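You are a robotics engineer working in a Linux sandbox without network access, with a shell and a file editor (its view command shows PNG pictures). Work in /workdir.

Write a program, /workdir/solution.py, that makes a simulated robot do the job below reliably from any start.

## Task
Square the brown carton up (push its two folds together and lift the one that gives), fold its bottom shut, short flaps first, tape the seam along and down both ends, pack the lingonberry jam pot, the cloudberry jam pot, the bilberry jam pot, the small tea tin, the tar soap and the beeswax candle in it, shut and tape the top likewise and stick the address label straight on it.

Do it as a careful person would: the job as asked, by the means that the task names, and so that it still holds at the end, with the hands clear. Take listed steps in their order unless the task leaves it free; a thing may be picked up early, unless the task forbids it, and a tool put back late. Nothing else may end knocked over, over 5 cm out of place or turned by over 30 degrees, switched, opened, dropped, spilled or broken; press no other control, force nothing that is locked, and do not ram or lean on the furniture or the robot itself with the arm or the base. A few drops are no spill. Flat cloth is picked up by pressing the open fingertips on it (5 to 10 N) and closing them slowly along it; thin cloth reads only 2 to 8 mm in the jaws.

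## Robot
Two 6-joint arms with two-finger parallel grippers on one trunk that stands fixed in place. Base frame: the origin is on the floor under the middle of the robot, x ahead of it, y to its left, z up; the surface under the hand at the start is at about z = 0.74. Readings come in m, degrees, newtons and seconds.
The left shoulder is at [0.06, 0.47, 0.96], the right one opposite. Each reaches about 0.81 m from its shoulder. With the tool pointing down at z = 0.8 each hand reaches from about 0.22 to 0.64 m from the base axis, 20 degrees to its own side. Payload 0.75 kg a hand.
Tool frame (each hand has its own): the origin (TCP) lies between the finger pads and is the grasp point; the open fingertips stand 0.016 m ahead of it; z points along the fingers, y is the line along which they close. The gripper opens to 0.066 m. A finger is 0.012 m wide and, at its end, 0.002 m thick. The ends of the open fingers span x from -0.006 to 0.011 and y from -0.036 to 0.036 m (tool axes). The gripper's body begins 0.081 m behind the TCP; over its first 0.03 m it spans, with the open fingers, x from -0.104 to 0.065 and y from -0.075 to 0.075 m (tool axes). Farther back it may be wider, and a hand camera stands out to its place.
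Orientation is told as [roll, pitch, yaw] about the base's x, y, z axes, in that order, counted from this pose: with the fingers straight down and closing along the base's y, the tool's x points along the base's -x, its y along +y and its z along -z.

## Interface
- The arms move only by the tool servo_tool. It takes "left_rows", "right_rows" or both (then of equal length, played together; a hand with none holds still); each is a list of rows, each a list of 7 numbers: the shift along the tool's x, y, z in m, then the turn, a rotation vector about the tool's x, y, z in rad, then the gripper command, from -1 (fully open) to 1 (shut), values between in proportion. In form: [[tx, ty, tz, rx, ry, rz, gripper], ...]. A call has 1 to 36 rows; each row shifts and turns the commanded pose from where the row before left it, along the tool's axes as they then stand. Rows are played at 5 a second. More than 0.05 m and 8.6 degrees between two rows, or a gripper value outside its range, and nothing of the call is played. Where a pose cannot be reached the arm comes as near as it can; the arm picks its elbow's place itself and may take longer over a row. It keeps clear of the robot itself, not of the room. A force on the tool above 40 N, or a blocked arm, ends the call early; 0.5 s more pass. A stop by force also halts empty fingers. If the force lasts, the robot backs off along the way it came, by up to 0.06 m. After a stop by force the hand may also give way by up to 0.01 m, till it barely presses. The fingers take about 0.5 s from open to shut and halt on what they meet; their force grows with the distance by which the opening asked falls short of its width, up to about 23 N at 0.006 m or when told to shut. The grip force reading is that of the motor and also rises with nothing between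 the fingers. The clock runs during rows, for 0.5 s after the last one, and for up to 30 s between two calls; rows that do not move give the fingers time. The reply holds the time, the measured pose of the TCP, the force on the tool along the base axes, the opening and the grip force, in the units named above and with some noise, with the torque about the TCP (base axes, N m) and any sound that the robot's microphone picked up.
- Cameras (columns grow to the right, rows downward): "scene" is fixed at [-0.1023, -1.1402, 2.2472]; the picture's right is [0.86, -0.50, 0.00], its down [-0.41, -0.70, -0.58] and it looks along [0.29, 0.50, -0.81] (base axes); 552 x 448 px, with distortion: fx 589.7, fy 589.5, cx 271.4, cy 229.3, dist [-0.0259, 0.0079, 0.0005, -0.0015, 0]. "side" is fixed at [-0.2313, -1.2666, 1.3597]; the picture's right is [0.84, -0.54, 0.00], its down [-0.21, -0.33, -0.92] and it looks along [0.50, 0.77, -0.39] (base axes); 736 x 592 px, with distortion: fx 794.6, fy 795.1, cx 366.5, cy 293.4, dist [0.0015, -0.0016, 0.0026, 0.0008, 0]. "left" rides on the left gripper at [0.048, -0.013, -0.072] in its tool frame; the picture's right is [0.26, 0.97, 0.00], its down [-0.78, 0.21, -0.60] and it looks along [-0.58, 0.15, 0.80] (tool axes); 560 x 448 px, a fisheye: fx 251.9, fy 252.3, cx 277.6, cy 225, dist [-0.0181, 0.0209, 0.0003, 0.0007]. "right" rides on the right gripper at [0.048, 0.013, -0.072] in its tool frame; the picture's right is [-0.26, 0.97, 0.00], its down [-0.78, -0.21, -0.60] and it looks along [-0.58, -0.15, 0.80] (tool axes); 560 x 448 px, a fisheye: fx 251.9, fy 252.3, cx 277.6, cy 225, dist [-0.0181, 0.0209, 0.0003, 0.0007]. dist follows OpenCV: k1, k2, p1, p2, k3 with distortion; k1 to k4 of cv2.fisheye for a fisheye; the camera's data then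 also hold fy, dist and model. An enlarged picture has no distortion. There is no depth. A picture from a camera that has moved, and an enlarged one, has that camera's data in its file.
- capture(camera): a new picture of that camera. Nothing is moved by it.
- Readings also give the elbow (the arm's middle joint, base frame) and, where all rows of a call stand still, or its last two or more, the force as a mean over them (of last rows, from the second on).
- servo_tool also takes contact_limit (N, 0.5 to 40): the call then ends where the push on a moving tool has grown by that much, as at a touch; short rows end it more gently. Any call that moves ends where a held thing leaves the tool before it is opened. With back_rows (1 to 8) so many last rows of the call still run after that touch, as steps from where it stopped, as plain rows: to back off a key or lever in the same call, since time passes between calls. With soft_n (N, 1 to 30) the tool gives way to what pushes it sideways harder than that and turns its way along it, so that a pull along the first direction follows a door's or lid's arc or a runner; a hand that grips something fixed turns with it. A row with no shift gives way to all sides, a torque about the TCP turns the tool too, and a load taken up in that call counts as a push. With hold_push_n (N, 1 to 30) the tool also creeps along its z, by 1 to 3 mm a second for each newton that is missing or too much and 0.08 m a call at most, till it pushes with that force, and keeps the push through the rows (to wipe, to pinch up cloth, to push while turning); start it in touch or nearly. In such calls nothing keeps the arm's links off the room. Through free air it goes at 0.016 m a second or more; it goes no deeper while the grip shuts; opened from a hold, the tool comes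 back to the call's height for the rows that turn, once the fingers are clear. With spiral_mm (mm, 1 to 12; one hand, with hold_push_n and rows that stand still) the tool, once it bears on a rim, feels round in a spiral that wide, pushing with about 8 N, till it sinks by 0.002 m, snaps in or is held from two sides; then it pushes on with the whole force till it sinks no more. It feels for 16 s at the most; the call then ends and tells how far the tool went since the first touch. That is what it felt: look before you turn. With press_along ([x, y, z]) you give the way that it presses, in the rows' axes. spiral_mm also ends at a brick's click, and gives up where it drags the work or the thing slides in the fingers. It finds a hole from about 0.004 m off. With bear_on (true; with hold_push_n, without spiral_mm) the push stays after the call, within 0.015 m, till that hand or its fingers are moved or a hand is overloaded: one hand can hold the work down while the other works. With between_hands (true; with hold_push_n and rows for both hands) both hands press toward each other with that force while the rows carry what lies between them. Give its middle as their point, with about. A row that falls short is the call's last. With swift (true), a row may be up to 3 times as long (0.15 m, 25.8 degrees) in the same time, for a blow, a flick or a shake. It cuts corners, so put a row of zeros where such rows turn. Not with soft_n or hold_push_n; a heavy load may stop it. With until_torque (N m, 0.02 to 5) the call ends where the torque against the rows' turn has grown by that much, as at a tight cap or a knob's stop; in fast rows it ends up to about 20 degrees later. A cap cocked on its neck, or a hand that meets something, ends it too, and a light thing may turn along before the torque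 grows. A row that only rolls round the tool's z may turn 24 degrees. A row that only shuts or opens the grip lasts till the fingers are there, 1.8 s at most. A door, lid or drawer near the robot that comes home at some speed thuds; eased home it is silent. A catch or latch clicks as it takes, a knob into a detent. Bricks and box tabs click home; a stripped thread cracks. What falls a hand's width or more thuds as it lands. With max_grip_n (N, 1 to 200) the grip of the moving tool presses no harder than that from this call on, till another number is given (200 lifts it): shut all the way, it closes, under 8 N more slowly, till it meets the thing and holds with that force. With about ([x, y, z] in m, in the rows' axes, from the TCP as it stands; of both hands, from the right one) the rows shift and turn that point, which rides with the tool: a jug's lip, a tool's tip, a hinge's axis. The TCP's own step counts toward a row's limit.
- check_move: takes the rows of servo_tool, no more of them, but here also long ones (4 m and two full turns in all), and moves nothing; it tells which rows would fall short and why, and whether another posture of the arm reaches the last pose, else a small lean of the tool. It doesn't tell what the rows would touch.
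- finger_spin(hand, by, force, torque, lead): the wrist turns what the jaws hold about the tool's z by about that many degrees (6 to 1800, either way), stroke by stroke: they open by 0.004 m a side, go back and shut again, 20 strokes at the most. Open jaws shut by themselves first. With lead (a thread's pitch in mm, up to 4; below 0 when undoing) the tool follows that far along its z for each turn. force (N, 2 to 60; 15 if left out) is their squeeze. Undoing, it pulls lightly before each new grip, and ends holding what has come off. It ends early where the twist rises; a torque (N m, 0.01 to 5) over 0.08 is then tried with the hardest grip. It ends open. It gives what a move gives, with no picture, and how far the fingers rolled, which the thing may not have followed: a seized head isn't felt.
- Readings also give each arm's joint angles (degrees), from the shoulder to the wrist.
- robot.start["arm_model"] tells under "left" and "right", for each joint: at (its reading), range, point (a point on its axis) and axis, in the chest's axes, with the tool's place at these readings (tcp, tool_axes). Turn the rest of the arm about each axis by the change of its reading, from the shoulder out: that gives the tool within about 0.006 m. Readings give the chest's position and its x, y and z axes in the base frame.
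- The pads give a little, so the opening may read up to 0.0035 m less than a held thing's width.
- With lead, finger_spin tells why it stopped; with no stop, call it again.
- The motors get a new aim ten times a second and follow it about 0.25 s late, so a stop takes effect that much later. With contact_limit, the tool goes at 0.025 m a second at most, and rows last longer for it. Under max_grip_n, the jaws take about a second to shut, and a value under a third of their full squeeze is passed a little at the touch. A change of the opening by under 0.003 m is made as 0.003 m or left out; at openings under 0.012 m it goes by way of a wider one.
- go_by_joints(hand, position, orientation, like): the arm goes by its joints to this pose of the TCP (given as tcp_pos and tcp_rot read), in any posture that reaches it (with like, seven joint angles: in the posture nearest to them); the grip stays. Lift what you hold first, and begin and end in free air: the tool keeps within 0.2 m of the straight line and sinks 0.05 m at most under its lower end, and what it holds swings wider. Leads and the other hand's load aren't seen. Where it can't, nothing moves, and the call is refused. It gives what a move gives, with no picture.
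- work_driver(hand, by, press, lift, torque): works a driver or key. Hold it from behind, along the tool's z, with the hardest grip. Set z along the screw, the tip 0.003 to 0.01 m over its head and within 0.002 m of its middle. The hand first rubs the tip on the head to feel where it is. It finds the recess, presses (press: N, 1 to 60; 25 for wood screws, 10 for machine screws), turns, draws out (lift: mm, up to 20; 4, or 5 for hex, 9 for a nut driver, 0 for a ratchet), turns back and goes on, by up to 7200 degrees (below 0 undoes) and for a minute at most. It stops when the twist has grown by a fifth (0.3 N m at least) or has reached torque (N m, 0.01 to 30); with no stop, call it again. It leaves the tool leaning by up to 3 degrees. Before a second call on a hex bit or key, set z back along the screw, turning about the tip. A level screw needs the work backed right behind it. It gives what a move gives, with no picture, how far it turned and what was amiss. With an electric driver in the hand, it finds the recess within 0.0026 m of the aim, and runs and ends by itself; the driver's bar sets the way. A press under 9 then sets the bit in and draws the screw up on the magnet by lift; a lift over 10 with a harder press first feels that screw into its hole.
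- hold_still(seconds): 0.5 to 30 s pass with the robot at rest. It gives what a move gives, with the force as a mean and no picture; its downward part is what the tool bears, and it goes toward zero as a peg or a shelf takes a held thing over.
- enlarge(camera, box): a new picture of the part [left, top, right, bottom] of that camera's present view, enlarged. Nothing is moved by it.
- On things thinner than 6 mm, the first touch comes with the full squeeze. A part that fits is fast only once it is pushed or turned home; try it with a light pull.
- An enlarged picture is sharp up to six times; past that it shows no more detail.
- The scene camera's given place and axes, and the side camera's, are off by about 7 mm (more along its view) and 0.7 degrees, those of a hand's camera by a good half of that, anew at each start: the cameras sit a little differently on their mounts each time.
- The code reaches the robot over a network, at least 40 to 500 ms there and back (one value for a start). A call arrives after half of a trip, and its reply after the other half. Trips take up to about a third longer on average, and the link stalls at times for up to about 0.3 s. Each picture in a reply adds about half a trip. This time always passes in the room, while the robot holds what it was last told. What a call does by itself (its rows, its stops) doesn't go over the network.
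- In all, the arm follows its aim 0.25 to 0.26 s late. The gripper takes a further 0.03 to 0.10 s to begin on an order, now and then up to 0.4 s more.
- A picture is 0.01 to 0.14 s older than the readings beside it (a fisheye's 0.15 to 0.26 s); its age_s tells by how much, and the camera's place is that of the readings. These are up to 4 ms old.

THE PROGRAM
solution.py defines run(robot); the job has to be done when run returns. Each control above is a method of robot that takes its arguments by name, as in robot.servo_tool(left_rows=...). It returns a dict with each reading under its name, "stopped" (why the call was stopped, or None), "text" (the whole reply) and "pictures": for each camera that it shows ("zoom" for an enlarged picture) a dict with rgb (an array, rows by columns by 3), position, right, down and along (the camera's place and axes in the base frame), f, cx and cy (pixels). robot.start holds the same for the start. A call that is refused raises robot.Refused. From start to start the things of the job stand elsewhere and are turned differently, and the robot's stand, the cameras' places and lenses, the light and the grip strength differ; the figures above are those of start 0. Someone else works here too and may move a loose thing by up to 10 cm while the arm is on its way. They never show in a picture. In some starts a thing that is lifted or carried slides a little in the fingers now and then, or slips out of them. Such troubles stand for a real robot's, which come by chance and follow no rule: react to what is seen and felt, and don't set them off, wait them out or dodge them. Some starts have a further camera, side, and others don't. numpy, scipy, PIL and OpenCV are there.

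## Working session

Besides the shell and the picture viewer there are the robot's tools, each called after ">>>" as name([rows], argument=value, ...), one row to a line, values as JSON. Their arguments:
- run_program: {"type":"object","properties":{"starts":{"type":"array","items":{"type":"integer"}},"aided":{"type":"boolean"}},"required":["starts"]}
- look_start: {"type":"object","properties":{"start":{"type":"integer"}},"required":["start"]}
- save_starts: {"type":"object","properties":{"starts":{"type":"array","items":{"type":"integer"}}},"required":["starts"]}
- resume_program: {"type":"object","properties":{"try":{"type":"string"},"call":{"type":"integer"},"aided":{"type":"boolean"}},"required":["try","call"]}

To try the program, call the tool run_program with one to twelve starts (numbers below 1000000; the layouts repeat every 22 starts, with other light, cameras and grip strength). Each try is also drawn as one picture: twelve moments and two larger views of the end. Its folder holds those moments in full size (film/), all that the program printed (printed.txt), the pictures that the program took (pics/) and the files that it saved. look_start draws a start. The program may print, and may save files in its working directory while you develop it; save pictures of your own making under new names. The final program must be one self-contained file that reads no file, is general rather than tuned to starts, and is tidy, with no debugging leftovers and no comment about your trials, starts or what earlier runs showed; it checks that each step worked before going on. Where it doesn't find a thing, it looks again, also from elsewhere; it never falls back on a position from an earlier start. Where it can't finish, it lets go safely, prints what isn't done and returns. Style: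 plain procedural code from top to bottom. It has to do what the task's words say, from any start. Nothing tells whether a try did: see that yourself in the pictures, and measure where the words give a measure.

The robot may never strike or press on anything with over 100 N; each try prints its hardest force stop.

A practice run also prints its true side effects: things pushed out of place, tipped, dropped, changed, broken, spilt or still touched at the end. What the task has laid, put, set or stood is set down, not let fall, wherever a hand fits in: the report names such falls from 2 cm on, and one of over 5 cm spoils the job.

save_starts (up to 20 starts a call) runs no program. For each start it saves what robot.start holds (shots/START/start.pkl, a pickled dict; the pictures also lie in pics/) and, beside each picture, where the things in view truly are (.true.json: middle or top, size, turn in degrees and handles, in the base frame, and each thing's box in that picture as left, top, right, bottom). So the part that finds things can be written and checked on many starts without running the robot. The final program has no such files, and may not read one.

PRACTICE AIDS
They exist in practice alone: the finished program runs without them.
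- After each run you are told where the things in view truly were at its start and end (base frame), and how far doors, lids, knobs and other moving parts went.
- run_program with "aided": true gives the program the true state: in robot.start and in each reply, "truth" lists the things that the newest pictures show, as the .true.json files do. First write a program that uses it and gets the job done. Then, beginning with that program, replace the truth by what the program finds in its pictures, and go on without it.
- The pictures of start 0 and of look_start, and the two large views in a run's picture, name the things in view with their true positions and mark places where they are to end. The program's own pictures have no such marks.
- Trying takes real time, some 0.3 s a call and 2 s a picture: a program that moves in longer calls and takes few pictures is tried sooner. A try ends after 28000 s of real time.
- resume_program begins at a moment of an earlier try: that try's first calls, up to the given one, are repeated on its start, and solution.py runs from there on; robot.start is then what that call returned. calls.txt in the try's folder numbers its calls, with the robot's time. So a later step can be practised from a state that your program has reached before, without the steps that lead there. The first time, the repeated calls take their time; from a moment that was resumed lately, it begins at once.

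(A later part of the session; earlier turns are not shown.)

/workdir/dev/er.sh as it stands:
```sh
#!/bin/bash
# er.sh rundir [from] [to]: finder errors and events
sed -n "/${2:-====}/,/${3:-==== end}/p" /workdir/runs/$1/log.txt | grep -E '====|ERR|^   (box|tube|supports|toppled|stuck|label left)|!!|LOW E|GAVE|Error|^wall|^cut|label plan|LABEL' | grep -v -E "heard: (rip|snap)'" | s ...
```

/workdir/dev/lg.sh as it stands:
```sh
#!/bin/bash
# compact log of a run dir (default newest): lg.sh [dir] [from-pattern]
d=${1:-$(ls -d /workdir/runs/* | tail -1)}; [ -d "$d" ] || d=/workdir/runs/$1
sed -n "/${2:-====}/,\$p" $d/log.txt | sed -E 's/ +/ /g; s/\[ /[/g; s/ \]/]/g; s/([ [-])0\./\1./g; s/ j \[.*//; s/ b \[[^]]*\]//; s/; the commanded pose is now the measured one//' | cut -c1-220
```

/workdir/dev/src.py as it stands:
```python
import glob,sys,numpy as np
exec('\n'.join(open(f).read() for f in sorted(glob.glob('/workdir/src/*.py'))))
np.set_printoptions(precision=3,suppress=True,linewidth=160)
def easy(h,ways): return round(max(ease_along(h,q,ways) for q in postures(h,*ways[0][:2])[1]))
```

```bash
cd /workdir; cat src/g_label.py src/z_run.py; cat dev/mk.py dev/aid.py dev/x.py; ls runs | tail -8
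```

```text
# ---------------------------------------------------------------- labelling

LABEL_END, LABEL_HEIGHT, LABEL_HOLD = 0.057, 0.075, 0.016  # half its length, its height on the feeder, how deep it is pinched


def label_pose(point, az, hold, opening):
    """The fingertips at a point, one above the other, for a label that runs toward az."""
    pitch, swivel, roll = hold
    R = pointing(az, pitch, roll) @ turn(Y, swivel)
    return point - R @ vec(0.002, 0, 0.016), R, grip_for(opening)


def peeling_path(hold):
    middle, az = S['label']
    steps = ((-0.04, 0.1, 0.04), (-0.02, 0.0, 0.04), (LABEL_HOLD, 0.0, 0.04), (-0.005, 0.025, 0), (-0.04, 0.07, 0), (-0.06, 0.15, 0))
    return [label_pose(middle + (along - LABEL_END) * heading(az) + (LABEL_HEIGHT + up) * Z, az, hold, opening) for along, up, opening in steps]


def laying_path(hold):
    """The label's free end touches the lid first; the fingers then come down on an arc about it."""
    c, az = S['box']
    steps = ((-0.02, 0.13), (-0.02, 0.075), (-0.028, 0.048), (-0.036, 0.028), (LABEL_HOLD - LABEL_END, 0.012))
    return [label_pose(c + along * heading(az) + (LOW + up) * Z, az, hold, 0) for along, up in steps]


def plan_label():
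    """The hand and its hold that can both peel the label off its feeder and lay it on the box."""
    blocks, rated = obstacles(), []
    for hand in HANDS:
        for hold in ((pitch, swivel, roll) for pitch in (30, 38) for swivel in (0, 20, -20, 35, -35) for roll in (90, -90)):
            peel, lay = peeling_path(hold), laying_path(hold)
            room = min([room_for(pose, blocks[4:]) for pose in peel] + [room_for(pose, blocks[:-1]) for pose in lay])
            easy = best_posture(hand, peel + lay)[0] if room > 0.012 else 0
            if easy > 2:
                rated.append((min(room, 0.025) + 0.001 * min(easy, 12) - 0.0002 * (hold[0] + abs(hold[1])), hand, hold))
    return max(rated)[1:] if rated else None


def push_box_aside():
    """Push the shut box to the right, away from the label's feeder."""
    c, az = S['box']
    R = pointing(-90, 35)
    first, last = c + (SHORT + 0.03) * Y + 0.06 * Z, vec(c[0], -0.27 + SHORT, TABLE + 0.06)
    path = [tip_at(point, R) for point in (first + 0.11 * Z, first, last, last + 0.03 * Y, last + 0.05 * Y + 0.13 * Z)]
    park('right')
    travel('left', *path)
    go('left', path[1])
    trim('left')
    go('left', path[2], speed=0.06)
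    go('left', *path[3:])
    S['box'] = (vec(c[0], -0.27, TABLE), 0.0)
    find_box()


def press_label():
    """Dab the label down with both fingertips, from end to end."""
    c, az = S['box']
    plans = [(hand, [tip_at(c + along * heading(az) + (LOW + 0.02) * Z, pointing(az + way, pitch), grip_for(0.04))
                     for along in (0.042, 0.014, -0.014, -0.042)])
             for hand in HANDS for way, pitch in ((0, 90), (180, 90), (0, 75))]
    hand, dabs = max(plans, key=lambda plan: min(best_posture(*plan)[0], 15))
    park('left' if hand == 'right' else 'right')
    travel(hand, raised(dabs[0], 0.08), *dabs)
    for dab in dabs:
        go(hand, dab, speed=0.1)
        trim(hand)
        go(hand, raised(dab, -0.02 - 0.008), speed=0.04, rest=3)
        go(hand, raised(dab, 0.015), speed=0.1, rest=0)
    peek_label()
    lift_off(hand)


def peel_label():
    """Pinch the label's free end and peel it off the feeder. Gives the hand and its hold."""
    for attempt in range(6):
        if plan_label() is None and S['box'][0][1] > -0.24:
            push_box_aside()
        plan = plan_label()
        log('label plan', plan)
        if plan is None:
            raise GiveUp('the label is out of reach')
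        hand, hold = plan
        park('left' if hand == 'right' else 'right')
        travel(hand, *peeling_path(hold), *laying_path(hold))
        if not still_there(hand, 'label'):
            continue
        go(hand, peeling_path(hold)[1])
        trim(hand)
        if not still_there(hand, 'label'):
            continue
        peel = peeling_path(hold)
        go(hand, peel[1], peel[2], speed=0.04)
        set_grip(hand, SHUT, rest=5)
        go(hand, *peel[3:], speed=0.05)
        support = locate([look(hand)], 'label', S['label'], 0.012, 0)[1]
        log('   label left on feeder', support)
        if support < 0.6:
            return hand, hold
    raise GiveUp('the label does not come off its feeder')


def stick_label():
    hand, hold = peel_label()
    lay = laying_path(hold)
    go(hand, *lay[:2], speed=0.1)
    trim(hand)
    peek_label(hand)
    go(hand, *lay[2:], speed=0.03)
    press_down(hand, 3, 0 * Z, rest=7)
    peek_label(hand)
    p, R = S['aim'][hand]
    go(hand, (p + 0.006 * Z, R, grip_for(0.012)), rest=4)
    shift(hand, 0.004 * Z - 0.045 * heading(S['box'][1]), speed=0.03)
    lift_off(hand)
    press_label()
    c, az = S['box']
    state, support = locate([look_at('right', c + LOW * Z, az, 80, 0.2)], 'stuck', (c, az), 0.04, 15)
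    log('   stuck', state, support)
    if support < 0.5:
        raise GiveUp('the label is not seen on the lid')
    if abs(state[2] - az) > 10:
        raise GiveUp('the label sits askew')
# ---------------------------------------------------------------- the job

def let_go():
    """Take the hands off the work, put the gun back and park them."""
    for hand in HANDS:
        if tool(hand)[0][2] < 1:
            if not (hand == 'right' and S.get('gun in hand')):
                set_grip(hand, OPEN)
            shift(hand, 0.12 * Z, speed=0.08)
    if S.get('gun in hand') and holding_gun():
        go('right', roller_pose(-0.05, -0.2, 0.07, 10))
        put_gun_back()
    for hand in HANDS:
        park(hand)


def shut_top():
    park('left')
    splay_long_flaps(LOW)
    find_box()
    shut_flaps()


def run(robot):
    begin(robot)
    steps = [('finding the things', survey), ('making room', clear_work_area), ('squaring the carton up', square_up),
             ('standing it up', stand_up), ('folding its bottom shut', shut_flaps), ('taping its bottom', tape_seam),
             ('turning it over', turn_over), ('packing it', pack), ('folding its top shut', shut_top),
             ('taping its top', tape_seam), ('labelling it', stick_label)]
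    try:
        while steps:
            steps[0][1]()
            del steps[0]
        print('The box is packed, taped and labelled.')
    except (GiveUp, robot.Refused) as trouble:
        print(f'Stopped: {trouble}. Not done: ' + ', '.join(name for name, _ in steps) + '.')
    try:
        let_go()
    except (GiveUp, robot.Refused) as trouble:
        print(f'The hands could not be parked: {trouble}.')
# mk.py 'stage;stage' [run call] : builds solution.py = src/*.py + dev/aid.py + dev/x.py ; mk.py final : src only
import sys,glob,os
src='\n\n'.join(open(f).read() for f in sorted(glob.glob('/workdir/src/*.py')))
if sys.argv[1]!='final':
    res=None
    if len(sys.argv)>2:
        f,=glob.glob(f'/workdir/runs/{sys.argv[2] if chr(95) in sys.argv[2] else sys.argv[2]+chr(42)}/state_{sys.argv[3]}.pk'); res=open(f,'rb').read(); print(f)
    src+=open('/workdir/dev/aid.py').read()+'\n'+open('/workdir/dev/x.py').read()+open('/workdir/dev/exp.py').read()+f"\nSTAGES={sys.argv[1].split(';')!r}\nRESUME={res!r}\nPEEK={os.environ.get('PEEK','')!r}\n"
open('/workdir/solution.py','w').write(src)

# ================= development wrapper (not part of the final program)
import pickle, json, time, sys, traceback
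DEV = {'n': 0, 'T': {}}
def log(*a):
    with open('log.txt', 'a') as f: print(*a, file=f)
_call = call
def call(name, **args):
    DEV['n'] += 1
    try: r = _call(name, **args)
    except Exception as e:
        log(f"[{DEV['n']}] {name} REFUSED", e); raise
    if r.get('truth'):
        DEV['last'] = {t['name'].replace('brown carton ', ''): dict(t, n=DEV['n']) for t in r['truth']}
        if r.get('pictures'): DEV['T'].update(DEV['last'])
    for c, p in r.get('pictures', {}).items():
        f = f"p{DEV['n']:03d}_{DEV.get('stage')}_{args.get('camera')}"
        cv2.imwrite(f + '.png', p['rgb'][..., ::-1])
        d = {k: (v.tolist() if hasattr(v, 'tolist') else v) for k, v in p.items() if k != 'rgb'}
        d['S'] = {k: pickle.dumps(S[k]).hex() for k in ('offsets', 'box', 'flaps', 'crease', 'carton', 'goods', 'gun', 'label', 'wall angle') if k in S}
        d['truth'] = r.get('truth'); d['now'] = {k: np.asarray(v).tolist() for k, v in S['now'].items() if k.startswith(HANDS)}
        json.dump(d, open(f + '.json', 'w'))
    extra = [l[:150] for l in r['text'].split('\n') if not l.startswith(('t:', 'left_', 'right_', 'chest', 'left joints allow', 'right joints allow', 'stops so far'))]
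    if extra and name not in ('capture', 'enlarge'): log(f"[{DEV['n']}] !!", extra)
    return r
def show(h, tag=''):
    r = S['now']; p, R = tool(h); a = S['aim'][h]
    log(f"[{DEV['n']}] t{r['t']:.0f} {tag} {h[0]} p", p.round(3), 'e', ((p - a[0]) * 1000).round().astype(int), np.degrees(rotvec_of(R @ a[1].T)).round().astype(int), 'b', (S['bias'][h][:3] * 1000).round().astype(int),
        'F', np.round(r[h + '_force']).astype(int), 'gap %.0f' % (gap(h) * 1000), 'j', joints(h).round().astype(int))
def where():
    return '/'.join(f'{f.name}:{f.lineno}' for f in traceback.extract_stack()[:-2] if f.name not in ('go', 'shift', 'set_grip', '<lambda>'))[-34:].split('/')[-1]
_move, _travel = move, travel
def move(left=None, right=None, **k):
    for h, w in zip(HANDS, (left, right)):
        if w:
            e = ease_along(h, joints(h), [S['aim'][h]] + list(w))
            if e < 0: log('   LOW EASE %.0f' % e, h, where())
    ok = _move(left, right, **k)
    for h, w in zip(HANDS, (left, right)):
        if w: show(h, where())
    return ok
def travel(h, *ways):
    e = best_posture(h, ways)[0]
    if e < 0: log('   LOW EASE (travel) %.0f' % e, h, where())
    _travel(h, *ways); show(h, 'T ' + where())
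_detour = detour
def detour(*a):
    r = _detour(*a)
    if any(r): log('   detour', a[0], r)
    return r
def snap(P, size=0.4, cams=('side',)):
    for c in cams:
        if c not in DEV['cams']: c = 'scene'
        p = DEV['cams'][c]; d = np.asarray(P) - p['position']; z = d @ p['along']
        u = p['cx'] + p['f'] * (d @ p['right']) / z; v = p['cy'] + p['f'] * (d @ p['down']) / z; k = p['f'] * size / z / 2
        W, H = (736, 592) if c == 'side' else (552, 448)
        u, v = np.clip(u, 20, W - 20), np.clip(v, 20, H - 20)
        call('enlarge', camera=c, box=[int(max(0, u - k * 1.2)), int(max(0, v - k)), int(min(W, u + k * 1.2)), int(min(H, v + k))])
    T = DEV.get('last', {}); b = T.get('brown carton', {})
    log('  @%d' % DEV['n'], ' '.join(''.join(w[0] for w in k.split()[:2]).replace('bw', 'K').replace('lw', 'L').replace('rw', 'R') + '=%.0f' % t['now'] for k, t in sorted(T.items()) if 'now' in t), b.get('centre'), b.get('yaw'), b.get('tilt'))
def run(robot):
    begin(robot)
    if RESUME:
        s, d = pickle.loads(RESUME); S.update(s); DEV.update(d)
    else:
        DEV['cams'] = {k: {a: b for a, b in v.items() if a != 'rgb'} for k, v in robot.start['pictures'].items()}
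        DEV['T'] = {t['name'].replace('brown carton ', ''): t for t in robot.start.get('truth') or []}
    for name in STAGES:
        DEV['stage'] = name.split('(')[0]; log('==== ', name, DEV['n'], 't%.0f' % S['now']['t'], time.strftime('%H:%M:%S'))
        try: eval(name if '(' in name else name + '()')
        except (GiveUp, robot.Refused) as e:
            log('GAVE UP', e); print('GAVE UP', name, e); break
        except Exception:
            log(traceback.format_exc()); print(traceback.format_exc()[-600:]); break
        s = {k: v for k, v in S.items() if k != 'robot'}; s['now'] = {k: v for k, v in s['now'].items() if k != 'pictures'}
        pickle.dump((s, DEV), open(f"state_{DEV['n']}.pk", 'wb'))
    if STAGES[-1] == 'stick_label' and 'goods' in S:
        try: let_go()
        except Exception: log(traceback.format_exc())
    log('==== end', DEV['n'], 't%.0f' % S['now']['t'], time.strftime('%H:%M:%S'))
np.set_printoptions(precision=3,suppress=True,linewidth=200)
def flat(t): return vec(*t['centre'][:2],TABLE)
def peek(height):
    if 'box' in PEEK: snap(S['box'][0]+height*Z,0.4)
def peek_carton():
    if 'carton' in PEEK: snap(S['carton'][0]+0.07*Z,0.4)
def peek_label(hand=None):
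    if 'label' not in PEEK: return
    if hand: call('capture',camera=hand)
    snap(S['box'][0]+0.13*Z,0.25,('scene',)); t=DEV['T'].get('address label')
    if t: log('   LABEL',t['centre'],t['yaw'],t['tilt'],t['foot_top_z'],'address label' in DEV['last'])
def fresh_truth(name,n0):
    t=DEV['T'].get(name); return t if t and t.get('n',0)>n0 else None
def off_by(place,t,add=0,period=360):
    return '?' if not t or place is None else '%+.0f,%+.0f'%tuple((place[0][:2]-flat(t)[:2])*1000)+(',%+.1f'%wrap(place[1]-t['yaw']-add,period) if period else '')+(' TILT %d'%t['tilt'] if 8<t.get('tilt',0) and 'carton' not in t['name'] and 'gun' not in t['name'] else '')
def shadow(name,tell):
    real=globals()[name]
    def f(*a,**k):
        n0,t0=DEV['n'],time.process_time()
        try: return real(*a,**k)
        finally:
            try:
                if DEV['T']: log('  ERR',name,tell(n0,*a,**k),'cpu %.0f'%(time.process_time()-t0))
            except Exception as e: log('  ERR',name,'failed',repr(e))
    globals()[name]=f
def tell_goods(n0): return ' | '.join(n[:4]+' '+off_by(p,fresh_truth(n,n0),0,180*(n==SOAP)) for n,p in S['goods'].items())
def tell_carton(n0):
    t=fresh_truth('brown carton',n0); w=fresh_truth('right wall',n0)
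    return off_by(S['carton'],t)+' wall %.0f/%s'%(S['wall angle'],w and w['now'])+' at %s %.0f'%(S['carton'][0][:2],S['carton'][1])
def tell_thing(n0,hand,name): return name+' '+off_by(S[name],fresh_truth({'gun':'red tape gun','label':'address label'}[name],n0),90*(name=='label'))
def tell_box(n0,*a,**k):
    T=DEV['T']; t,b=fresh_truth('brown carton',n0),fresh_truth('back wall',n0); high=S['crease']==HIGH
    if t and b: d=off_by(S['box'],dict(name='carton',centre=(flat(t)+flat(b))/2,yaw=t['yaw']),0,180)+' tilt %d'%t['tilt']
    else: d='?'
    names=dict(zip(('far','near','left','right'),('left','right','front','back') if high else ('right','left','front','back')))
    fl={k:fresh_truth(f"{n} {'bottom' if high else 'top'} flap",n0) for k,n in names.items()}
    return d+' '+' '.join('%s%.0f/%s'%(k[0],S['flaps'][k],'%.0f'%fl[k]['now'] if fl[k] else '?') for k in names)+' at %s %.0f'%(S['box'][0][:2],S['box'][1])
shadow('survey',lambda n0: ' | '.join([tell_goods(n0),tell_carton(n0),tell_thing(n0,0,'gun'),tell_thing(n0,0,'label')]))
shadow('find_goods',tell_goods)
shadow('find_good',lambda n0,hand,name: name[:4]+' '+off_by(S['goods'][name],fresh_truth(name,n0),0,180*(name==SOAP)))
shadow('find_carton',tell_carton); shadow('find_tube',tell_carton); shadow('still_there',tell_thing); shadow('find_box',tell_box)
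def true_gun(t):
    from scipy.optimize import least_squares
    c=vec(*t['centre']); h=vec(*t['handles'][0]); R0=tool('right')[1]@GUN_IN_HAND.T
    def res(v):
        R=spin(v)@R0
        return np.r_[(c+R@vec(-0.094,-0.0175,0)-h)/0.0007,(np.degrees(np.arccos(R[2,2]))-t['tilt'])/0.4,wrap(azimuth(R[:,0])-t['yaw'])/1.0,v/0.3]
    return c,spin(least_squares(res,np.zeros(3)).x)@R0
def true_roller():
    t=DEV['last'].get('red tape gun'); T=DEV['T']
    if not t: return None
    g,R=true_gun(t); b=T['brown carton']; az=wrap(b['yaw'],180); c=(flat(b)+flat(T['back wall']))/2; e,f=axes_of(az); d=g+R@vec(0.1415,-0.0505,0)-c
    return vec(d@e,d@f,d[2]-S['crease']-0.014),np.degrees(np.arctan2(R[:,0]@e,-R[2,0])),t['tilt'],wrap(azimuth(R[:,2])+90-az),c,az
def peek_roller():
    if 'roller' not in PEEK or not DEV['T']: return log('   roller read',(roller_place()*1000).round())
    c,az=S['box']; a=roller_place(); snap(c+a[0]*heading(az)+(S['crease']+0.05)*Z,0.36)
    if 'red tape gun' not in DEV['last']: snap(c+a[0]*heading(az)+(S['crease']+0.05)*Z,0.36,('scene',))
    r=true_roller()
    if r: log('   ROLLER true',(r[0]*1000+vec(0,0,12)).round(),'lean %.0f tilt %d yaw %.0f'%r[1:4],'read',(a*1000).round(),'box',r[4].round(3),r[5])

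_fb,_ft=find_box,find_tube
def extra(hand,target,az,pitch,d,tag):
    st=DEV['stage']; DEV['stage']='X'+tag; look_at(hand,target,az,pitch,d); DEV['stage']=st
def find_box(hands=HANDS,radius=0.12,**flaps):
    _fb(hands,radius,**flaps)
    if 'views' in PEEK and (DEV['stage']!='pack' or len(S['goods'])>3):
        c,az=S['box']; m=c+(S['crease']+FLAP*(S['flaps']['right']<45))/2*Z
        for tag,a,p,d in (('a',25,60,.34),('b',45,75,.3),('c',75,62,.34)): extra('right',m,az+a,p,d,tag)
def find_tube():
    _ft()
    if 'views' in PEEK:
        O,az=S['carton']
        for tag,a,p,d in (('d',100,65,.34),('e',150,55,.35)): extra('right',O+.05*heading(az)+.02*Z,az+a,p,d,tag)
088_start11
088_start14
088_start5
088_start9
089_start11
089_start14
089_start5
089_start9
```

```bash
cd /workdir; dev/er.sh 089_start5; dev/lg.sh 089_start5 clear_work | tail -30
```

```text
==== survey 0 t0| supports {'tar so': .99, 'lingon': .9, 'cloudb': .86, 'small ': .96, 'beeswa': .79}| toppled? bilberry jam pot .36763301741617815 [.253 .035 10.847] .5286129955768921| survey tar -1,+0,+0.6 | ling -2,+1 | clou -4,+1 | smal -2,+1 | bees -0,-0 | bilb +15,+127 | -2,+2,-.2 wall 2/2.0 at [.454 -.351] -82 | gun -0,+4,+0.8 | label -2,-0,+0.1 cpu 40
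== clear_work_area 28 t42| good bees -2,-1| good bees -0,+2| good bilb +35,+175| goods tar -1,+0,+0.6 | ling -2,+1 | clou -4,+1 | smal -2,+1 | bees -0,+2 | bilb +35,+175|GAVE UP the left arm finds no way| LOW EASE -10 right let_go:2085|[55] !! ['right hand out of reach, approached as far as the arm can: row 2 (row 2: the arm would meet the other arm; short by .004 m and .0 degrees)']
== end 57 t122|
 ERR find_good bees -2,-1 cpu 0
[32] t78 pick_up:1063 r p [.27 -.018 .823] e [0 -2 -3] [-1 0 0] F [1 1 4] gap 66
[33] t80 pick_up:1065 r p [.271 -.017 .786] e [0 -1 0] [0 0 0] F [1 2 4] gap 66
[34] t82 pick_up:1066 r p [.27 -.018 .785] e [0 -2 -1] [0 0 0] F [-3 -5 3] gap 41
[35] t84 carry:1076 r p [.268 -.022 .818] e [-4 -6 -8] [-2 1 0] F [0 1 -7] gap 41
[36] t90 carry:1078 r p [.261 -.589 .824] e [1 6 18] [2 -1 0] F [0 0 4] gap 41
[37] t92 shift_good:1098 r p [.261 -.594 .79] e [1 1 4] [0 0 0] F [1 0 3] gap 41
[38] t94 back_off:1043 r p [.261 -.595 .789] e [1 0 3] [0 0 0] F [2 -1 3] gap 66
[39] t95 back_off:1044 r p [.256 -.592 .873] e [-4 3 -3] [1 1 0] F [0 0 -7] gap 66
 good beeswax candle [.262 -.592 90.] .72
 ERR find_good bees -0,+2 cpu 0
[41] t98 back_off:1046 r p [.257 -.593 .952] e [-3 2 -4] [1 1 0] F [1 0 -5] gap 66
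[42] t101 T pick_up:1055 r p [.257 .033 .933] e [-2 -2 -8] [-1 0 0] F [-7 -15 -3] gap 66
[43] t103 pick_up:1056 r p [.258 .033 .856] e [-1 -2 -5] [-1 0 0] F [0 0 3] gap 66
 good bilberry jam pot [.219 .017 -22.149] .07
 ERR find_good bilb +35,+175 cpu 0
[45] t106 pick_up:1058 r p [.257 .032 .916] e [-2 -4 -25] [-3 1 0] F [2 2 -4] gap 66
[46] t107 T look_round:782 l p [.341 .281 1.045] e [1 1 -5] [1 1 0] F [4 -3 3] gap 66
[48] t109 T look_round:782 l p [.417 .183 1.042] e [-3 3 -8] [1 1 0] F [-6 6 -2] gap 66
[50] go_by_joints REFUSED it found no way there; nothing moved
[53] go_by_joints REFUSED it found no way there; nothing moved
 ERR find_goods tar -1,+0,+0.6 | ling -2,+1 | clou -4,+1 | smal -2,+1 | bees -0,+2 | bilb +35,+175 cpu 0
GAVE UP the left arm finds no way
[54] t116 let_go:2084 r p [.257 .032 .92] e [-1 -3 -21] [-2 1 0] F [1 3 -3] gap 66
 LOW EASE -10 right let_go:2085
[55] !! ['right hand out of reach, approached as far as the arm can: row 2 (row 2: the arm would meet the other arm; short by .004 m and .0 degrees)']
[55] t117 let_go:2085 r p [.258 .034 .948] e [0 0 0] [0 0 0] F [-1 -2 -4] gap 66
[56] t119 T park:1033 l p [.361 .319 1.053] e [1 -1 -7] [1 1 0] F [8 -4 3] gap 66
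[57] t122 T park:1033 r p [.361 -.469 1.054] e [1 1 -6] [0 1 0] F [8 0 4] gap 66
==== end 57 t122 03:41:39
```

```bash
cd /workdir; dev/er.sh 089_start14 | cut -c1-2500; echo; dev/er.sh 089_start11 | cut -c1-2500
```

```text
==== survey 0 t0| supports {'tar so': .97, 'lingon': .92, 'cloudb': .97, 'bilber': .87, 'small ': .94, 'beeswa': .91}| survey tar -1,-2,+0.0 | ling -1,-0 | clou -0,+0 | bilb -1,-1 | smal -0,-1 | bees +0,-1 | +0,+0,-.1 wall 2/2.0 at [.492 -.179] -90 | gun +1,+3,+0.7 | label -0,-1,-.3 cpu 33
== clear_work_area 28 t40| good bees -0,-1| good bees -0,-0| good bilb +0,-2| good bilb +0,-1| good clou -0,-1| good clou +3,+1| good ling +2,+1| good ling +4,+3
== square_up 81 t176| carton +1,+1,-.3 wall 2/2.0 at [.493 -.178] -90| carton +1,+0,+0.2 wall 2/2.0 at [.397 -.173] -93|s.9| tube -1,+5,-.0 wall 12/None at [.412 -.14] -94 cpu 3|s.91| tube -2,-0,-.6 wall 91/None at [.426 -.116] -94 cpu 3
== stand_up 155 t313|s.88| box -1,-0,-.1 f-1/0 n7/2 l1/0 r3/-0 at [.376 -.112] -5 cpu 4
== shut_flaps 169 t348|s.88| box +0,-1,-.5 f58/56 n6/1 l-1/0 r4/-0 at [.381 -.115] -5 cpu 3|s.89| box +4,-2,+0.1 f58/55 n59/57 l-0/0 r3/-0 at [.383 -.116] -5 cpu 3|s.85| box +3,-3,-.3 f94/88 n74/81 l32/33 r2/-2 at [.382 -.121] -5 cpu 3|s.87| box +0,-3,+0.4 f96/88 n74/84 l48/45 r1/-2 at [.379 -.126] -7 cpu 3|s.87| box +1,-1,+0.8 f82/90 n86/90 l92/90 r92/90 at [.379 -.124] -6
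== tape_seam 218 t470| still_there gun ?|wall 1 True 8 0|wall at -.009819536601585133 .007947469900083798|wall -1 True 61 0|cut low False|cut True|s.94| box +0,-1,+0.4 f92/90 n82/90 l89/90 r90/90 at [.378 -.125] -7
== turn_over 311 t651|s.92| box -2,-1,-.4 f-1/-0 n6/1 l1/-0 r3/0 at [.365 -.149] -8 cpu 3
== pack 336 t712|s.91| box -4,-1,+0.2 f-1/-0 n7/1 l-0/-0 r3/0 at [.369 -.247] -2 cpu 3| good ling +1,+0|s.95| box -1,+0,+0.0 f-2/-0 n7/1 l-3/-0 r4/0 at [.373 -.246] -2 cpu 3| good clou +0,-0|s.95| box -1,-0,-.1 f-2/-0 n7/1 l-3/-0 r4/0 at [.372 -.246] -2 cpu 3| good bilb -1,-2| good bilb +0,-1| good bilb +1,+0|s.95| box -2,+0,-.1 f-2/-0 n7/1 l-3/-0 r4/0 at [.372 -.246] -2 cpu 3| good smal +5,+2| LOW EASE -9 right pick_up:1065|[418] !! ['right hand out of reach, approached as far as the arm can: row 2 (row 2: joint 2 at its end (1 is at the shoulder); short by .007 m and .0 degrees)']| LOW EASE -6 right back_off:1043| LOW EASE -6 right back_off:1044| good smal +2,+1| good smal +3,+1|[429] !! ['stopped in row 4 (right hand): the held thing left the tool| good smal +13,+26 TILT 89| supports {'tar so': .98, 'small ': .46, 'beeswa': .88}| toppled? small tea tin .758747247153903 [.569 -.02 61.424] .8326267849139743| goods tar -1,-1,-.3 | smal +0,+1 TILT 89 | bees +0,-0 cpu 23| good smal +0,+1 TILT 89| supports {'tar so': .98, 'small ': .46, 'beeswa': .9}| toppled? small tea tin .7460861937343337 [.569 -.02 62.241] .8499084026712831| goods tar -1,-1,-.5 | smal +0,+1 TILT 89 | bees +1,-1 cpu 21| good smal +0,+1 TILT 89| supports {'tar so': .97, 'small ': .46, 'beeswa': .88}| toppled? small tea tin .7494446426095484 [.569 -.02 62.02] .83747819738123| goods tar -1,-1,-.5 | smal +0,+1 TILT 89 | bees +0,-0 cpu 20| good smal +0,+1 TILT 89| supports {'tar so': .98, 'small ': .46, 'beeswa':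 .9}| toppled? small tea tin .7461209204637058 [.569 -.019 61.837] .8566057400351456| goods tar -0,-1,-.2 | smal +0,+2 TILT 89 | bees +1,-0 cpu 22| good smal +0,+2 TILT 89| supports {'tar so': .97, 'small ': .47, 'beeswa': .89}| toppled? small tea tin .7563187070470722 [.569 -.02 62.457] .8589786873653987| goods tar -1,-1,-.3 | smal +0,+1 TILT 89 | bees +0,-0 cpu 23| good smal +0,+1 TILT 89| supports {'tar so': .97, 'small ': .47, 'beeswa': .88}| toppled? small tea tin .7262215960677482 [.569 -.02 61.629] .8536835463283823| goods tar -1,-1,-.1 | smal +0,+1 TILT 89 | bees +0,-1 cpu 24|GAVE UP the small tea tin is not packed
== end 622 t1272|

==== survey 0 t0| supports {'tar so': .89, 'lingon': .94, 'cloudb': .98, 'bilber': .92, 'small ': .95, 'beeswa': .91}| survey tar +5,-1,+0.1 | ling +3,-1 | clou +3,+1 | bilb +4,+1 | smal +4,-0 | bees +4,-1 | +2,+0,+0.2 wall 2/2.0 at [.465 -.125] -96 | gun +0,+2,+0.0 | label +4,-1,-.2 cpu 33
== clear_work_area 28 t28| good smal +0,-2| good smal +0,-1| good bilb +1,-0| good bilb -66,-2| supports {'tar so': .98, 'lingon': .93, 'cloudb': .99, 'bilber': .91, 'small ': .94, 'beeswa': .91}| goods tar +4,-0,-.6 | ling +2,-0 | clou +2,+1 | bilb +3,+0 | smal +4,+2 | bees +2,-0 cpu 11| good bilb -1,-2| good bilb -1,-2| good clou +6,-2| good clou +1,+1| good bees +5,-5| good bees +1,-1
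== square_up 119 t197| carton +7,-1,-.1 wall 2/2.0 at [.47 -.126] -96| carton -0,-1,+0.3 wall 2/2.0 at [.389 -.11] -99| carton +5,-0,-.4 wall 2/2.0 at [.407 -.104] -87| carton +4,-2,+0.4 wall 2/2.0 at [.411 -.13] -87|s.94| tube +0,+6,-.8 wall 4/None at [.413 -.105] -88 cpu 2| carton +5,-1,-.7 wall 4/2.0 at [.418 -.112] -88| carton +4,-1,-.5 wall 4/2.0 at [.406 -.111] -90|[232] !! ['heard: thud']|s.95| tube +1,+7,+0.0 wall 5/None at [.4 -.047] -89 cpu 2| carton +5,+0,+0.1 wall 5/2.0 at [.404 -.054] -89| carton +1,-6,-1.3 wall 5/2.0 at [.391 -.136] -81| carton +5,+1,+0.4 wall 5/2.0 at [.404 -.114] -83|s.95| tube +1,+7,-.4 wall 5/None at [.4 -.102] -83 cpu 2| carton +6,-1,-.5 wall 5/2.0 at [.405 -.11] -83|s.96| tube -0,+5,-.3 wall 12/None at [.398 -.089] -83 cpu 2|s.95| tube +1,+1,-1.0 wall 89/None at [.408 -.126] -83 cpu 2
== stand_up 358 t542|s.87| box +1,+1,-.4 f-2/0 n6/1 l3/1 r2/-0 at [.367 -.107] -4 cpu 3
== shut_flaps 373 t574|s.89| box -2,+0,-.8 f56/53 n6/1 l2/1 r2/-0 at [.366 -.111] -5 cpu 3|s.91| box +2,-1,+0.4 f57/53 n59/55 l2/1 r3/-0 at [.368 -.112] -4 cpu 3|s.88| box +2,-1,-.6 f91/88 n77/80 l31/31 r1/-1 at [.367 -.116] -5 cpu 3|s.92| box +1,-1,-.2 f93/88 n75/84 l44/43 r2/-1 at [.367 -.119] -6 cpu 3|s.84| box +5,-3,+0.0 f92/90 n85/90 l90/89 r90/90 at [.371 -.122] -6
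== tape_seam 422 t680| still_there gun ?|wall 1 True 8 0|wall at -.0026819366357392765 .006405935203006248|[496] !! ['heard: snap, rip']|wall -1 True 61 0|[498] !! ['heard: rip, snap']|cut low True|cut True|s.87| box -0,+2,-.2 f83/90 n82/90 l64/90 r90/90 at [.366 -.118] -6
== turn_over 514 t818|s.86| box -7,+3,-.4 f-2/0 n7/0 l2/0 r1/0 at [.353 -.072] -8 cpu 3
== pack 539 t871|s.94| box -0,-1,-.0 f-0/0 n5/0 l1/0 r2/0 at [.38 -.246] -2 cpu 3| good ling +1,+2| good ling +2,+2| good ling +5,-1|s.96| box -1,+2,+0.8 f-1/0 n5/0 l-1/0 r3/0 at [.379 -.243] -1 cpu 3| good clou -2,+1|s.96| box +1,+0,-.1 f-1/0 n5/0 l-1/0 r3/0 at [.381 -.245] -2 cpu 3| good bilb +0,-2| good bilb +3,+0| good bilb +5,-1|s.97| box -2,+1,-.4 f-1/0 n5/0 l-1/0 r2/0 at [.378 -.244] -2 cpu 3| good smal +1,-2| good smal +1,-1| good smal +5,-2|s.96| box +1,-1,-.4 f-1/0 n5/0 l-2/0 r3/0 at [.381 -.246] -2 cpu 3| good tar +0,-1,-.5| good tar +2,+1,-.3| good tar +5,-1,-.1|[685] !! ['stopped in row 4 (right hand): the held thing left the tool| good tar +4,-1,+0.3| good tar +5,-1,+0.0|[697] !! ['stopped in row 4 (right hand): the held thing left the tool| good tar +4,-1,+0.4| good tar +4,-1,+0.3|s.97| box -2,-3,-.4 f-1/0 n5/0 l-2/0 r3/0 at [.378 -.248] -2 cpu 3| good bees -2,-2|s.96| box +1,+1,-.2 f-0/0 n4/0 l-1/0 r2/0 at [.381 -.244] -2 cpu 3
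== shut_top 734 t1200|s.92| box -1,-2,-.4 f-1/0 n6/0 l-0/-1 r1/-1 at [.373 -.257] -3 cpu 3|s.95| box +0,-1,-.4 f-1/0 n5/0 l0/-1 r1/-1 at [.376 -.121] -6 cpu 3|s.96| box -4,-0,-.3 f56/53 n5/0 l-1/-1 r2/-1 at [.376 -.118] -6 cpu 3|s.95| box +0,-0,+0.3 f57/53 n61/54 l-1/-1 r2/-1 at [.38 -.118] -6 cpu 3|s.9| box -1,-2,-.1 f83/81 n77/88 l31/32 r1/-1 at [.379 -.119] -6 cpu 3|s.95| box +2,-2,-.2 f86/83 n80/88 l95/40 r1/-1 at [.382 -.119] -6 cpu 3|s.84| box +4,-5,+0.5 f80/? n80/90 l90/89 r88/90 at [.384 -.122] -6 cpu 2
== tape_seam 810 t1355| still_there gun ?|wall 1 True 8 0|wall at .0012832323442324156 .004638957307748539|[869] !! ['heard: snap, rip']|wall -1 True 61 0|cut low True|cut True|s.95| box +2,+0,-.3 f83/90 n79/90 l88/90 r89/90 at [.382 -.118] -6
== stick_label 924 t1521|label plan ('left', (30, 0, 90))| still_there label -1,+1,-.5| still_there label +2,+1,-.4| label left on feeder .31759834432578726| LABEL [.393, -.122, .888] -96.0 42 [.853, .924] True| LABEL [.383, -.116, .849] -96.0 2 [.84, .858] True| LABEL [.38, -.115, .84] -96.0 0 [.839, .84] True| stuck [.391 -.119 -5.499] .9231985422576853
== end 966 t1586|
```

```bash
cd /workdir; ls dev; cat dev/cases.py; cat dev/dry.py; ls shots | head -40
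```

```text
ALL
S_084_start11.pk
S_084_start13.pk
S_084_start14.pk
S_084_start9.pk
S_085_start1.pk
S_085_start14.pk
S_085_start20.pk
S_085_start8.pk
aid.py
boxcases.py
build.py
c3.pk
cal.py
cal2.py
cal3.py
cal4.py
carve.py
cases.py
col.py
coll.py
dims.py
dims2.py
dry.py
dry_old.py
dryall.sh
e.py
e_close.py
e_flip.py
e_hold.py
e_overfold.py
e_short.py
e_stand.py
e_tip2.py
ed.py
er.sh
exp.py
exp_calib.py
fl.sh
flaps.py
geo.py
gunfit.py
guns.json
last.sh
lg.sh
lib.py
mk.py
mont.py
off.py
ov.py
sb.py
scan.py
see0.py
src.py
st.py
sum.sh
t1.py
t10.py
t11.py
t2.py
t3.py
t4.py
t5.py
t6.py
t7.py
t8.py
t9.py
tab.py
tab2.py
tb.py
theta.pk
tp.sh
tv.py
x.py
x_truth.py
# cases of finder calls in shadow-mode runs
exec(open('/workdir/dev/off.py').read())
import re
def hand_pics(run,x=False): return sorted([f for f in glob.glob(f'/workdir/runs/{run}/p[0-9]*_[lr]*t.png') if ('_X' in f)==x],key=num)
def restore(f):
    d=os.path.dirname(f); st=sorted(glob.glob(d+'/state_*.pk'),key=lambda g:int(g.split('_')[-1][:-3])); st=[g for g in st if int(g.split('_')[-1][:-3])<num(f)][-1:] or st[:1]
    S.clear(); S.update(pickle.load(open(st[0],'rb'))[0]); S.update({k:pickle.loads(bytes.fromhex(v)) for k,v in json.load(open(f[:-4]+'.json'))['S'].items()})
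def truth_of(fs):
    T={}
    for f in fs: T.update({t['name'].replace('brown carton ',''):t for t in json.load(open(f[:-4]+'.json'))['truth'] or []})
    return T
def finder_cases(run,what):
    """pictures taken between the previous ERR line and each ERR line of that finder"""
    L=open(f'/workdir/runs/{run}/log.txt').read().split('\n'); P=hand_pics(run); n=0; out=[]; k=0
    for l in L:
        m=re.match(r'\[(\d+)\]|\s+@(\d+)|====  \S+ (\d+)',l)
        if m: n=int(m[1] or m[2] or m[3])
        if re.match(r'   (box|tube) \[',l): k+=1
        if 'ERR' in l:
            if l.split()[1]==what:
                fs=[f for f in P if num(f)<=n+2]
                if what=='find_box':
                    fs=[f for f in P if num(f)<=n+2]; 
                    while len(fs) and not fs[-1].endswith('right.png'): fs.pop()
                    fs=fs[-2*k:]
                else: fs=[f for f in P if num(f)<=n+1][-max(k,1):]
                out.append((fs,l.strip()))
            k=0
    return out
def true_box(fs):
    T=truth_of(fs); high=S['crease']==HIGH
    names=dict(zip(('far','near','left','right'),('left','right','front','back') if high else ('right','left','front','back')))
    fl=vec(*[T.get(f"{names[k]} {'bottom' if high else 'top'} flap",{'now':np.nan})['now'] for k in FLAPS])
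    t,b=T.get('brown carton'),T.get('back wall')
    return (np.r_[(vec(*t['centre'])+b['centre'])[:2]/2,wrap(t['yaw'],180)] if t and b else np.full(3,np.nan)),fl
# dry run of solution.py with an ideal robot (no physics): catches code errors and joint limits
import sys,os,numpy as np,tempfile,pickle,time
sys.path.insert(0,'/workdir/dev'); import geo
src=open('/workdir/solution.py').read(); os.chdir(tempfile.mkdtemp())
for start in sys.argv[1:] or ['11']:
    G={}; exec(src,G); S=G['S']; out=[]; near={}
    class Robot:
        class Refused(Exception): pass
        def __init__(s):
            s.start=pickle.load(open(f'/workdir/shots/{start}/start.pkl','rb')); T=geo.truth(start)
            if 'brown carton' not in T:
                t=T['brown carton inside']; T['brown carton']=dict(name='brown carton',yaw=t['yaw'],centre=np.array(t['top'])+0.042*G['heading'](t['yaw']+90))
            g=__import__('json').load(open('/workdir/dev/guns.json'))[str(int(start)%22)]; T['red tape gun']=dict(name='red tape gun',centre=[*g[:2],0.77],yaw=g[2])
            s.start['truth']=list(T.values()); s.poses=[]
        def reply(s): return dict(S['now'],text='t:',stopped=None,pictures={},truth=None)
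        def put(s,r,h,p,R,q):
            r[h+'_tcp_pos']=p; r[h+'_tcp_rot']=G['Rotation'].from_matrix(R@G['STRAIGHT_DOWN']).as_euler('xyz',degrees=True); r[h+'_joint angles']=np.insert(q*G['JOINT_SIGN'][h],2,0)
        def servo_tool(s,left_rows=None,right_rows=None,**k):
            r=s.reply()
            for h,rows in (('left',left_rows),('right',right_rows)):
                if rows:
                    p,R=G['read_tool'](h); q=G['joints'](h)
                    for w in rows:
                        assert np.linalg.norm(w[:3])<=0.0501 and np.degrees(np.linalg.norm(w[3:6]))<=8.61 and abs(w[6])<=1
                        p=p+R@w[:3]; R=R@G['spin'](w[3:6]); q=min((q+G['wrap'](o-q) for o in G['postures'](h,p,R)[1]),key=lambda o:np.abs(o-q).sum())
                        if 'goods' in S and S['goods']:
                            names=[n for n in S['goods'] if n!=G['DEV'].get('good')]
                            for n,b in [(n,[G['good_block'](n)]) for n in names]+[('fix',G['fixtures']()[2:])]+([] if G['DEV']['stage']=='tape_seam' else [('gun',G['fixtures']()[:2])]):
                                d=G['room_for']((p,R,1.0 if w[6]>0 else -1.0),b)
                                if d<(0.008 if G['DEV'].get('good') else 0.02 if n in('fix','gun') else 0.03):
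                                    key=(n[:5],h[0],[f.name for f in __import__('traceback').extract_stack() if f.name not in('go','shift','set_grip','move','call','servo_tool','feel','touch_down','lift_off')][-1]); near[key]=min(near.get(key,1),d)
                    s.put(r,h,p,R,q); r['t']=r['t']+0.2*len(rows)/(2 if left_rows and right_rows else 1); r[h+'_finger_gap']=0.047 if w[6]>0 else 0.066
            r['t']+=0.8
            return r
        def go_by_joints(s,hand,position,orientation,like):
            r=s.reply(); r[hand+'_tcp_pos']=position; r[hand+'_tcp_rot']=orientation; r[hand+'_joint angles']=like; r['t']+=2.5; return r
        def __getattr__(s,n): return lambda **k: s.reply()
    G['START']=int(start)
    exec('''
OFFS={0:(0,-.035),1:(0,0),2:(-.05,.03),3:(0,0),4:(-.02,.08),5:(-.045,-.04),6:(.0,.13),7:(-.045,-.09),8:(0,0),9:(.03,.1),10:(.03,-.07),11:(0,.15),12:(.05,.15),13:(0,-.1),14:(.01,.1),15:(.02,-.1),16:(.04,.04),17:(-.02,.07),18:(.05,.15),19:(-.01,.02),20:(-.02,.02),21:(-.01,-.03)}
def snap(*a,**k): pass
def look(h): return {}
def read_survey(views):
    T=DEV['T']; S['toppled']=set(); S['wall angle']=2
    S['goods']={n:(flat(T[n]),T[n]['yaw']) for n in GOODS}
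    S['gun']=(flat(T['red tape gun']),T['red tape gun']['yaw']); S['label']=(flat(T['address label']),T['address label']['yaw']+90)
    S['carton']=(flat(T['brown carton']),T['brown carton']['yaw']); dx,dy=OFFS[START%22]
    S['sheet']=(vec(0.7+dx,-0.36+dy,TABLE),0.)
    S['table']=grid(np.arange(0.25+dx+0.035,0.72,0.005),np.arange(-0.9+dy,0.29+dy-0.035,0.005),[TABLE])
    import os
    if os.path.exists(f'/workdir/dev/scene_{START%22}.pk'): S.update(pickle.load(open(f'/workdir/dev/scene_{START%22}.pk','rb')))
    if os.environ.get('JIT'):
        rng=np.random.default_rng([int(os.environ['JIT']),START]); j=lambda p,s=.004:(p[0]+rng.normal(0,s,3)*(1,1,0),p[1]+rng.normal(0,1))
        S['goods']={n:j(p) for n,p in S['goods'].items()}; S.update({k:j(S[k]) for k in('gun','label','carton','sheet')})
    DEV['T']={}
    return []
def locate(views,name,place,radius,swing,rest=()): return vec(*place[0][:2],place[1],*rest),(0 if name=='label' and radius<.02 else 1)
def find_tube():
    O,az=S['carton']; look_at('right',O+0.05*heading(az)+0.04*Z,az+125,45,0.28)
def read_box(views,radius): return vec(*S['box'][0][:2],S['box'][1],90,*(S['flaps'][k] for k in FLAPS)),1
_pu=pick_up
def pick_up(h,n,p): DEV['good']=n; return _pu(h,n,p)
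_pc=place_carton
def place_carton(): DEV['good']=None; _pc()
_sf=shut_flaps
def shut_flaps(): DEV['good']=None; _sf()
_bp=best_push
def best_push():
    r=_bp(); log('PUSH',r and (r[1][0][:2].round(2),round(r[1][1]))); return r
def peek_roller(): pass
def peek_label(*a): pass
def holding_gun(): return True
def ripped():
    names=[f.name for f in traceback.extract_stack()]; S['heard']='snap'
    if 'press_on_wall' in names: return abs(roller_place()[0])<LONG+0.004
    return 1
_sg=shift_good
def shift_good(n,*a):
    b=S['goods'][n][0]; _sg(n,*a); log('MOVE',n[:5],b[:2].round(2),S['goods'][n][0][:2].round(2))
''',G)
    if os.path.exists('/workdir/dev/dryx.py'): exec(open('/workdir/dev/dryx.py').read(),G)
    G['log']=lambda *a: out.append(' '.join(map(str,a)))
    t0=time.time(); G['run'](Robot())
    keep=[l.strip() for l in out if os.environ.get('V') or any(w in l for w in('LOW EASE','GAVE','Trace','MOVE','PUSH','==== end','label plan'))]
    keep+=['NEAR %s %s %s %.0f'%(*k,1000*d) for k,d in near.items() if os.environ.get('V') or d<(-0.008 if k[0]=='gun' else 0.003 if k[2] in('pick_up','shift_good','back_off','pack_good','lift_good') else 0.012)]
    if not os.environ.get('V'):
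        low={}
        for l in keep:
            if 'LOW' in l: w=l.replace('(travel)','').split(); k=w[3][0]+' '+w[4].split(':')[0]; low[k]=min(low.get(k,0),int(w[2]))
        keep=['M%d P%d'%(sum('MOVE' in l for l in keep),sum('PUSH' in l for l in keep))]+[l for l in keep if not any(w in l for w in('LOW','MOVE','PUSH'))]+['E %s %d'%kv for kv in low.items() if kv[1]<-1]
    print(start,'cpu %.0f'%(time.time()-t0),('\n' if os.environ.get('V') else ' | ').join(keep))
    if os.environ.get('P'):
        import cv2
        im=np.full((330,640,3),255,np.uint8); px=lambda p:(int(230-p[1]*400),int(330-(p[0]-0.1)*400))
        g=np.array([(x,y,0.75) for x in np.arange(0.1,0.9,0.0025) for y in np.arange(-1.0,0.55,0.0025)])
        for p in S['table']: cv2.circle(im,px(p),1,(200,200,200),-1)
        for blocks,col in ((G['work_area']() if 'box' not in S else [],(220,255,220)),(G['fixtures'](),(120,120,120)),(G['obstacles']()[-1:],(60,140,200))):
            if len(blocks):
                for p in g[G['clearance'](g,blocks)<0]: im[px(p)[::-1][0]%330,px(p)[0]%640]=col
        for n,(c,a) in S['goods'].items(): cv2.circle(im,px(c),10,(0,0,255),1); cv2.putText(im,n[:2],(px(c)[0]-8,px(c)[1]+4),0,0.4,(0,0,0))
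        cv2.putText(im,start,(5,15),0,0.5,(0,0,0)); cv2.imwrite(f'/workdir/v/d{start}.png',im)
0
1
10
11
12
13
14
15
16
17
18
19
2
20
21
22
23
24
25
26
27
28
29
3
30
31
32
33
34
35
36
37
38
39
4
5
6
7
8
9
```

```bash
cd /workdir; cat dev/off.py; cat dev/ed.py; cat dev/t11.py | head -50; ls runs/089_start5 | head -50 | tr '\n' ' '; ls runs | wc -l; du -sh runs; df -h . | tail -1
```

```text
# offline harness: real perception code on saved pictures
exec(open('/workdir/dev/src.py').read()); sys.path.insert(0,'/workdir/dev'); from mont import mont
import json,pickle,os,time
def fresh(): S.clear(); S.update(offsets={h:np.zeros(15) for h in HANDS},doubt=first_doubt(),heard='')
def vload(f):
    global call
    p=json.load(open(f[:-4]+'.json')); p['rgb']=cv2.imread(f)[...,::-1].copy(); h='left' if f.endswith('left.png') else 'right'; S['now']=p['now']
    call=lambda *a,**k:{'pictures':{h:p}}
    v=look(h); v['file']=f; return v
def num(f): return int(os.path.basename(f).split('_')[0][1:])
def truth_near(f,span=6):
    T={}
    for g in sorted(glob.glob(os.path.dirname(f)+'/p[0-9]*.json'),key=num):
        if ('survey' in f and 'survey' in g) or ('survey' not in f and num(f)<=num(g)<=num(f)+span):
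            for t in json.load(open(g))['truth'] or []: T.setdefault(t['name'].replace('brown carton ',''),t)
    return T
def draw(v,states,k=2):
    im=cv2.resize(v['rgb'][...,::-1],None,fx=k,fy=k,interpolation=cv2.INTER_CUBIC); fr=cv2.resize(v['free'],None,fx=k,fy=k); im[fr<.5]=im[fr<.5]*0.6
    for n,s in states.items():
        m=match(v,n,s,1.5)
        for (u,w),g,r in zip(m['uv'],m['weight'],m['rim']): cv2.circle(im,(int((u+.5)*k),int((w+.5)*k)),2 if r else 1,(255,255,0) if g>.4 else (255,0,255),-1)
    return im
def pics(run,stage,h='[lr]*t'): return sorted(glob.glob(f'/workdir/runs/{run}/p*_{stage}_{h}.png'),key=num)
def log(*a): print(*a)
def true_states(T):
    o={}
    for n,t in T.items():
        k={'red tape gun':'gun','address label':'label','brown carton':'carton'}.get(n,n)
        if k in GOODS or k in('gun','label','carton'): o[k]=vec(*t['centre'][:2],t['yaw']+90*(k=='label'))
    return o
def report(T):
    out=[]
    for k,s in true_states(T).items():
        p=S['goods'].get(k) if k in GOODS else S.get(k)
        out.append(k[:4]+(' MISSING' if p is None else ' %+.0f,%+.0f'%tuple((p[0][:2]-s[:2])*1000)+('' if k in GOODS and k!=SOAP else ',%+.1f'%wrap(p[1]-s[2],180 if k==SOAP else 360))))
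    return ' | '.join(out)
def sub(f,*pairs):
    p='/workdir/src/'+f; s=open(p).read()
    for a,b in zip(pairs[::2],pairs[1::2]):
        assert a in s,(f,a); s=s.replace(a,b)
    open(p,'w').write(s)
def cut(f,a,b,new):
    p='/workdir/src/'+f; s=open(p).read(); i=s.index(a); j=s.index(b,i) if b else len(s); open(p,'w').write(s[:i]+new+s[j:])
exec(open('/workdir/dev/off.py').read()); from boxcases import box_cases
rng=np.random.default_rng(0); ims=[]; np.set_printoptions(precision=0)
def expect(c,prev):
    f=dict(prev)
    if c['state'] in('taped','held'): f=dict.fromkeys(f,90)
    if c['state']=='left': f.update(far=85,near=85,left=35 if prev['left']<20 else 45)
    if c['state']=='far': f['far' if prev['far']<42 else 'near']=50
    return f
for run in sys.argv[1:]:
    prev=dict.fromkeys(FLAPS,0)
    for c in box_cases(run):
        if c['state']=='packing': continue
        if c['state']=='open' and c['flaps']['left']<10 and c['flaps']['far']<10: prev=dict.fromkeys(FLAPS,0)
        S.clear(); S.update(pickle.load(open(f'dev/S_{run}.pk','rb'))); V=[vload(f) for f in c['files']]
        S['crease']=LOW if c['low'] else HIGH; S['box']=(vec(*c['c'])+np.r_[rng.uniform(-.08,.08,2),0],c['az']+rng.uniform(-8,8)); S['flaps']=expect(c,prev); t0=time.time()
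        s,sup=read_box(V[:1] if c['state'] in ('left','held') and os.environ.get('ONE') else V); tf=vec(*[c['flaps'][k] for k in FLAPS]); prev=c['flaps']
        d=(s[:2]-c['c'][:2])*1000; bad=np.abs(d).max()>7.5 or abs(s[2]-c['az'])>2.5 or np.abs(np.minimum(s[4:],78)-np.minimum(tf,78)).max()>10
        if bad or os.environ.get('ALL'): print(run[4:],c['state'],c['n'],'L'*c['low'],d,'%.1f %.0f'%(s[2]-c['az'],s[3]),s[4:],tf.round(),'%.2f %.1fs'%(sup,time.time()-t0),'BAD'*int(bad))
        if bad: ims+=[cv2.putText(draw(v,{'box':s},1),f"{run[4:]} {c['state']} {c['n']}",(30,30),0,.6,(0,255,255),2) for v in V]
if ims: mont(ims[:12],'/tmp/m%s.png'%os.environ.get('ONE',''),4,0.85)
calls.txt film film.png log.txt p002_survey_left.json p002_survey_left.png p004_survey_left.json p004_survey_left.png p006_survey_left.json p006_survey_left.png p008_survey_left.json p008_survey_left.png p010_survey_left.json p010_survey_left.png p013_survey_right.json p013_survey_right.png p015_survey_right.json p015_survey_right.png p017_survey_right.json p017_survey_right.png p019_survey_right.json p019_survey_right.png p021_survey_right.json p021_survey_right.png p023_survey_right.json p023_survey_right.png p025_survey_right.json p025_survey_right.png p027_survey_right.json p027_survey_right.png p031_clear_work_area_right.json p031_clear_work_area_right.png p040_clear_work_area_right.json p040_clear_work_area_right.png p044_clear_work_area_right.json p044_clear_work_area_right.png p047_clear_work_area_left.json p047_clear_work_area_left.png p049_clear_work_area_left.json p049_clear_work_area_left.png pics printed.txt solution.py state_28.pk 130
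5.3G	runs
/dev/vda        252G  7.3G   74G   9% /
```

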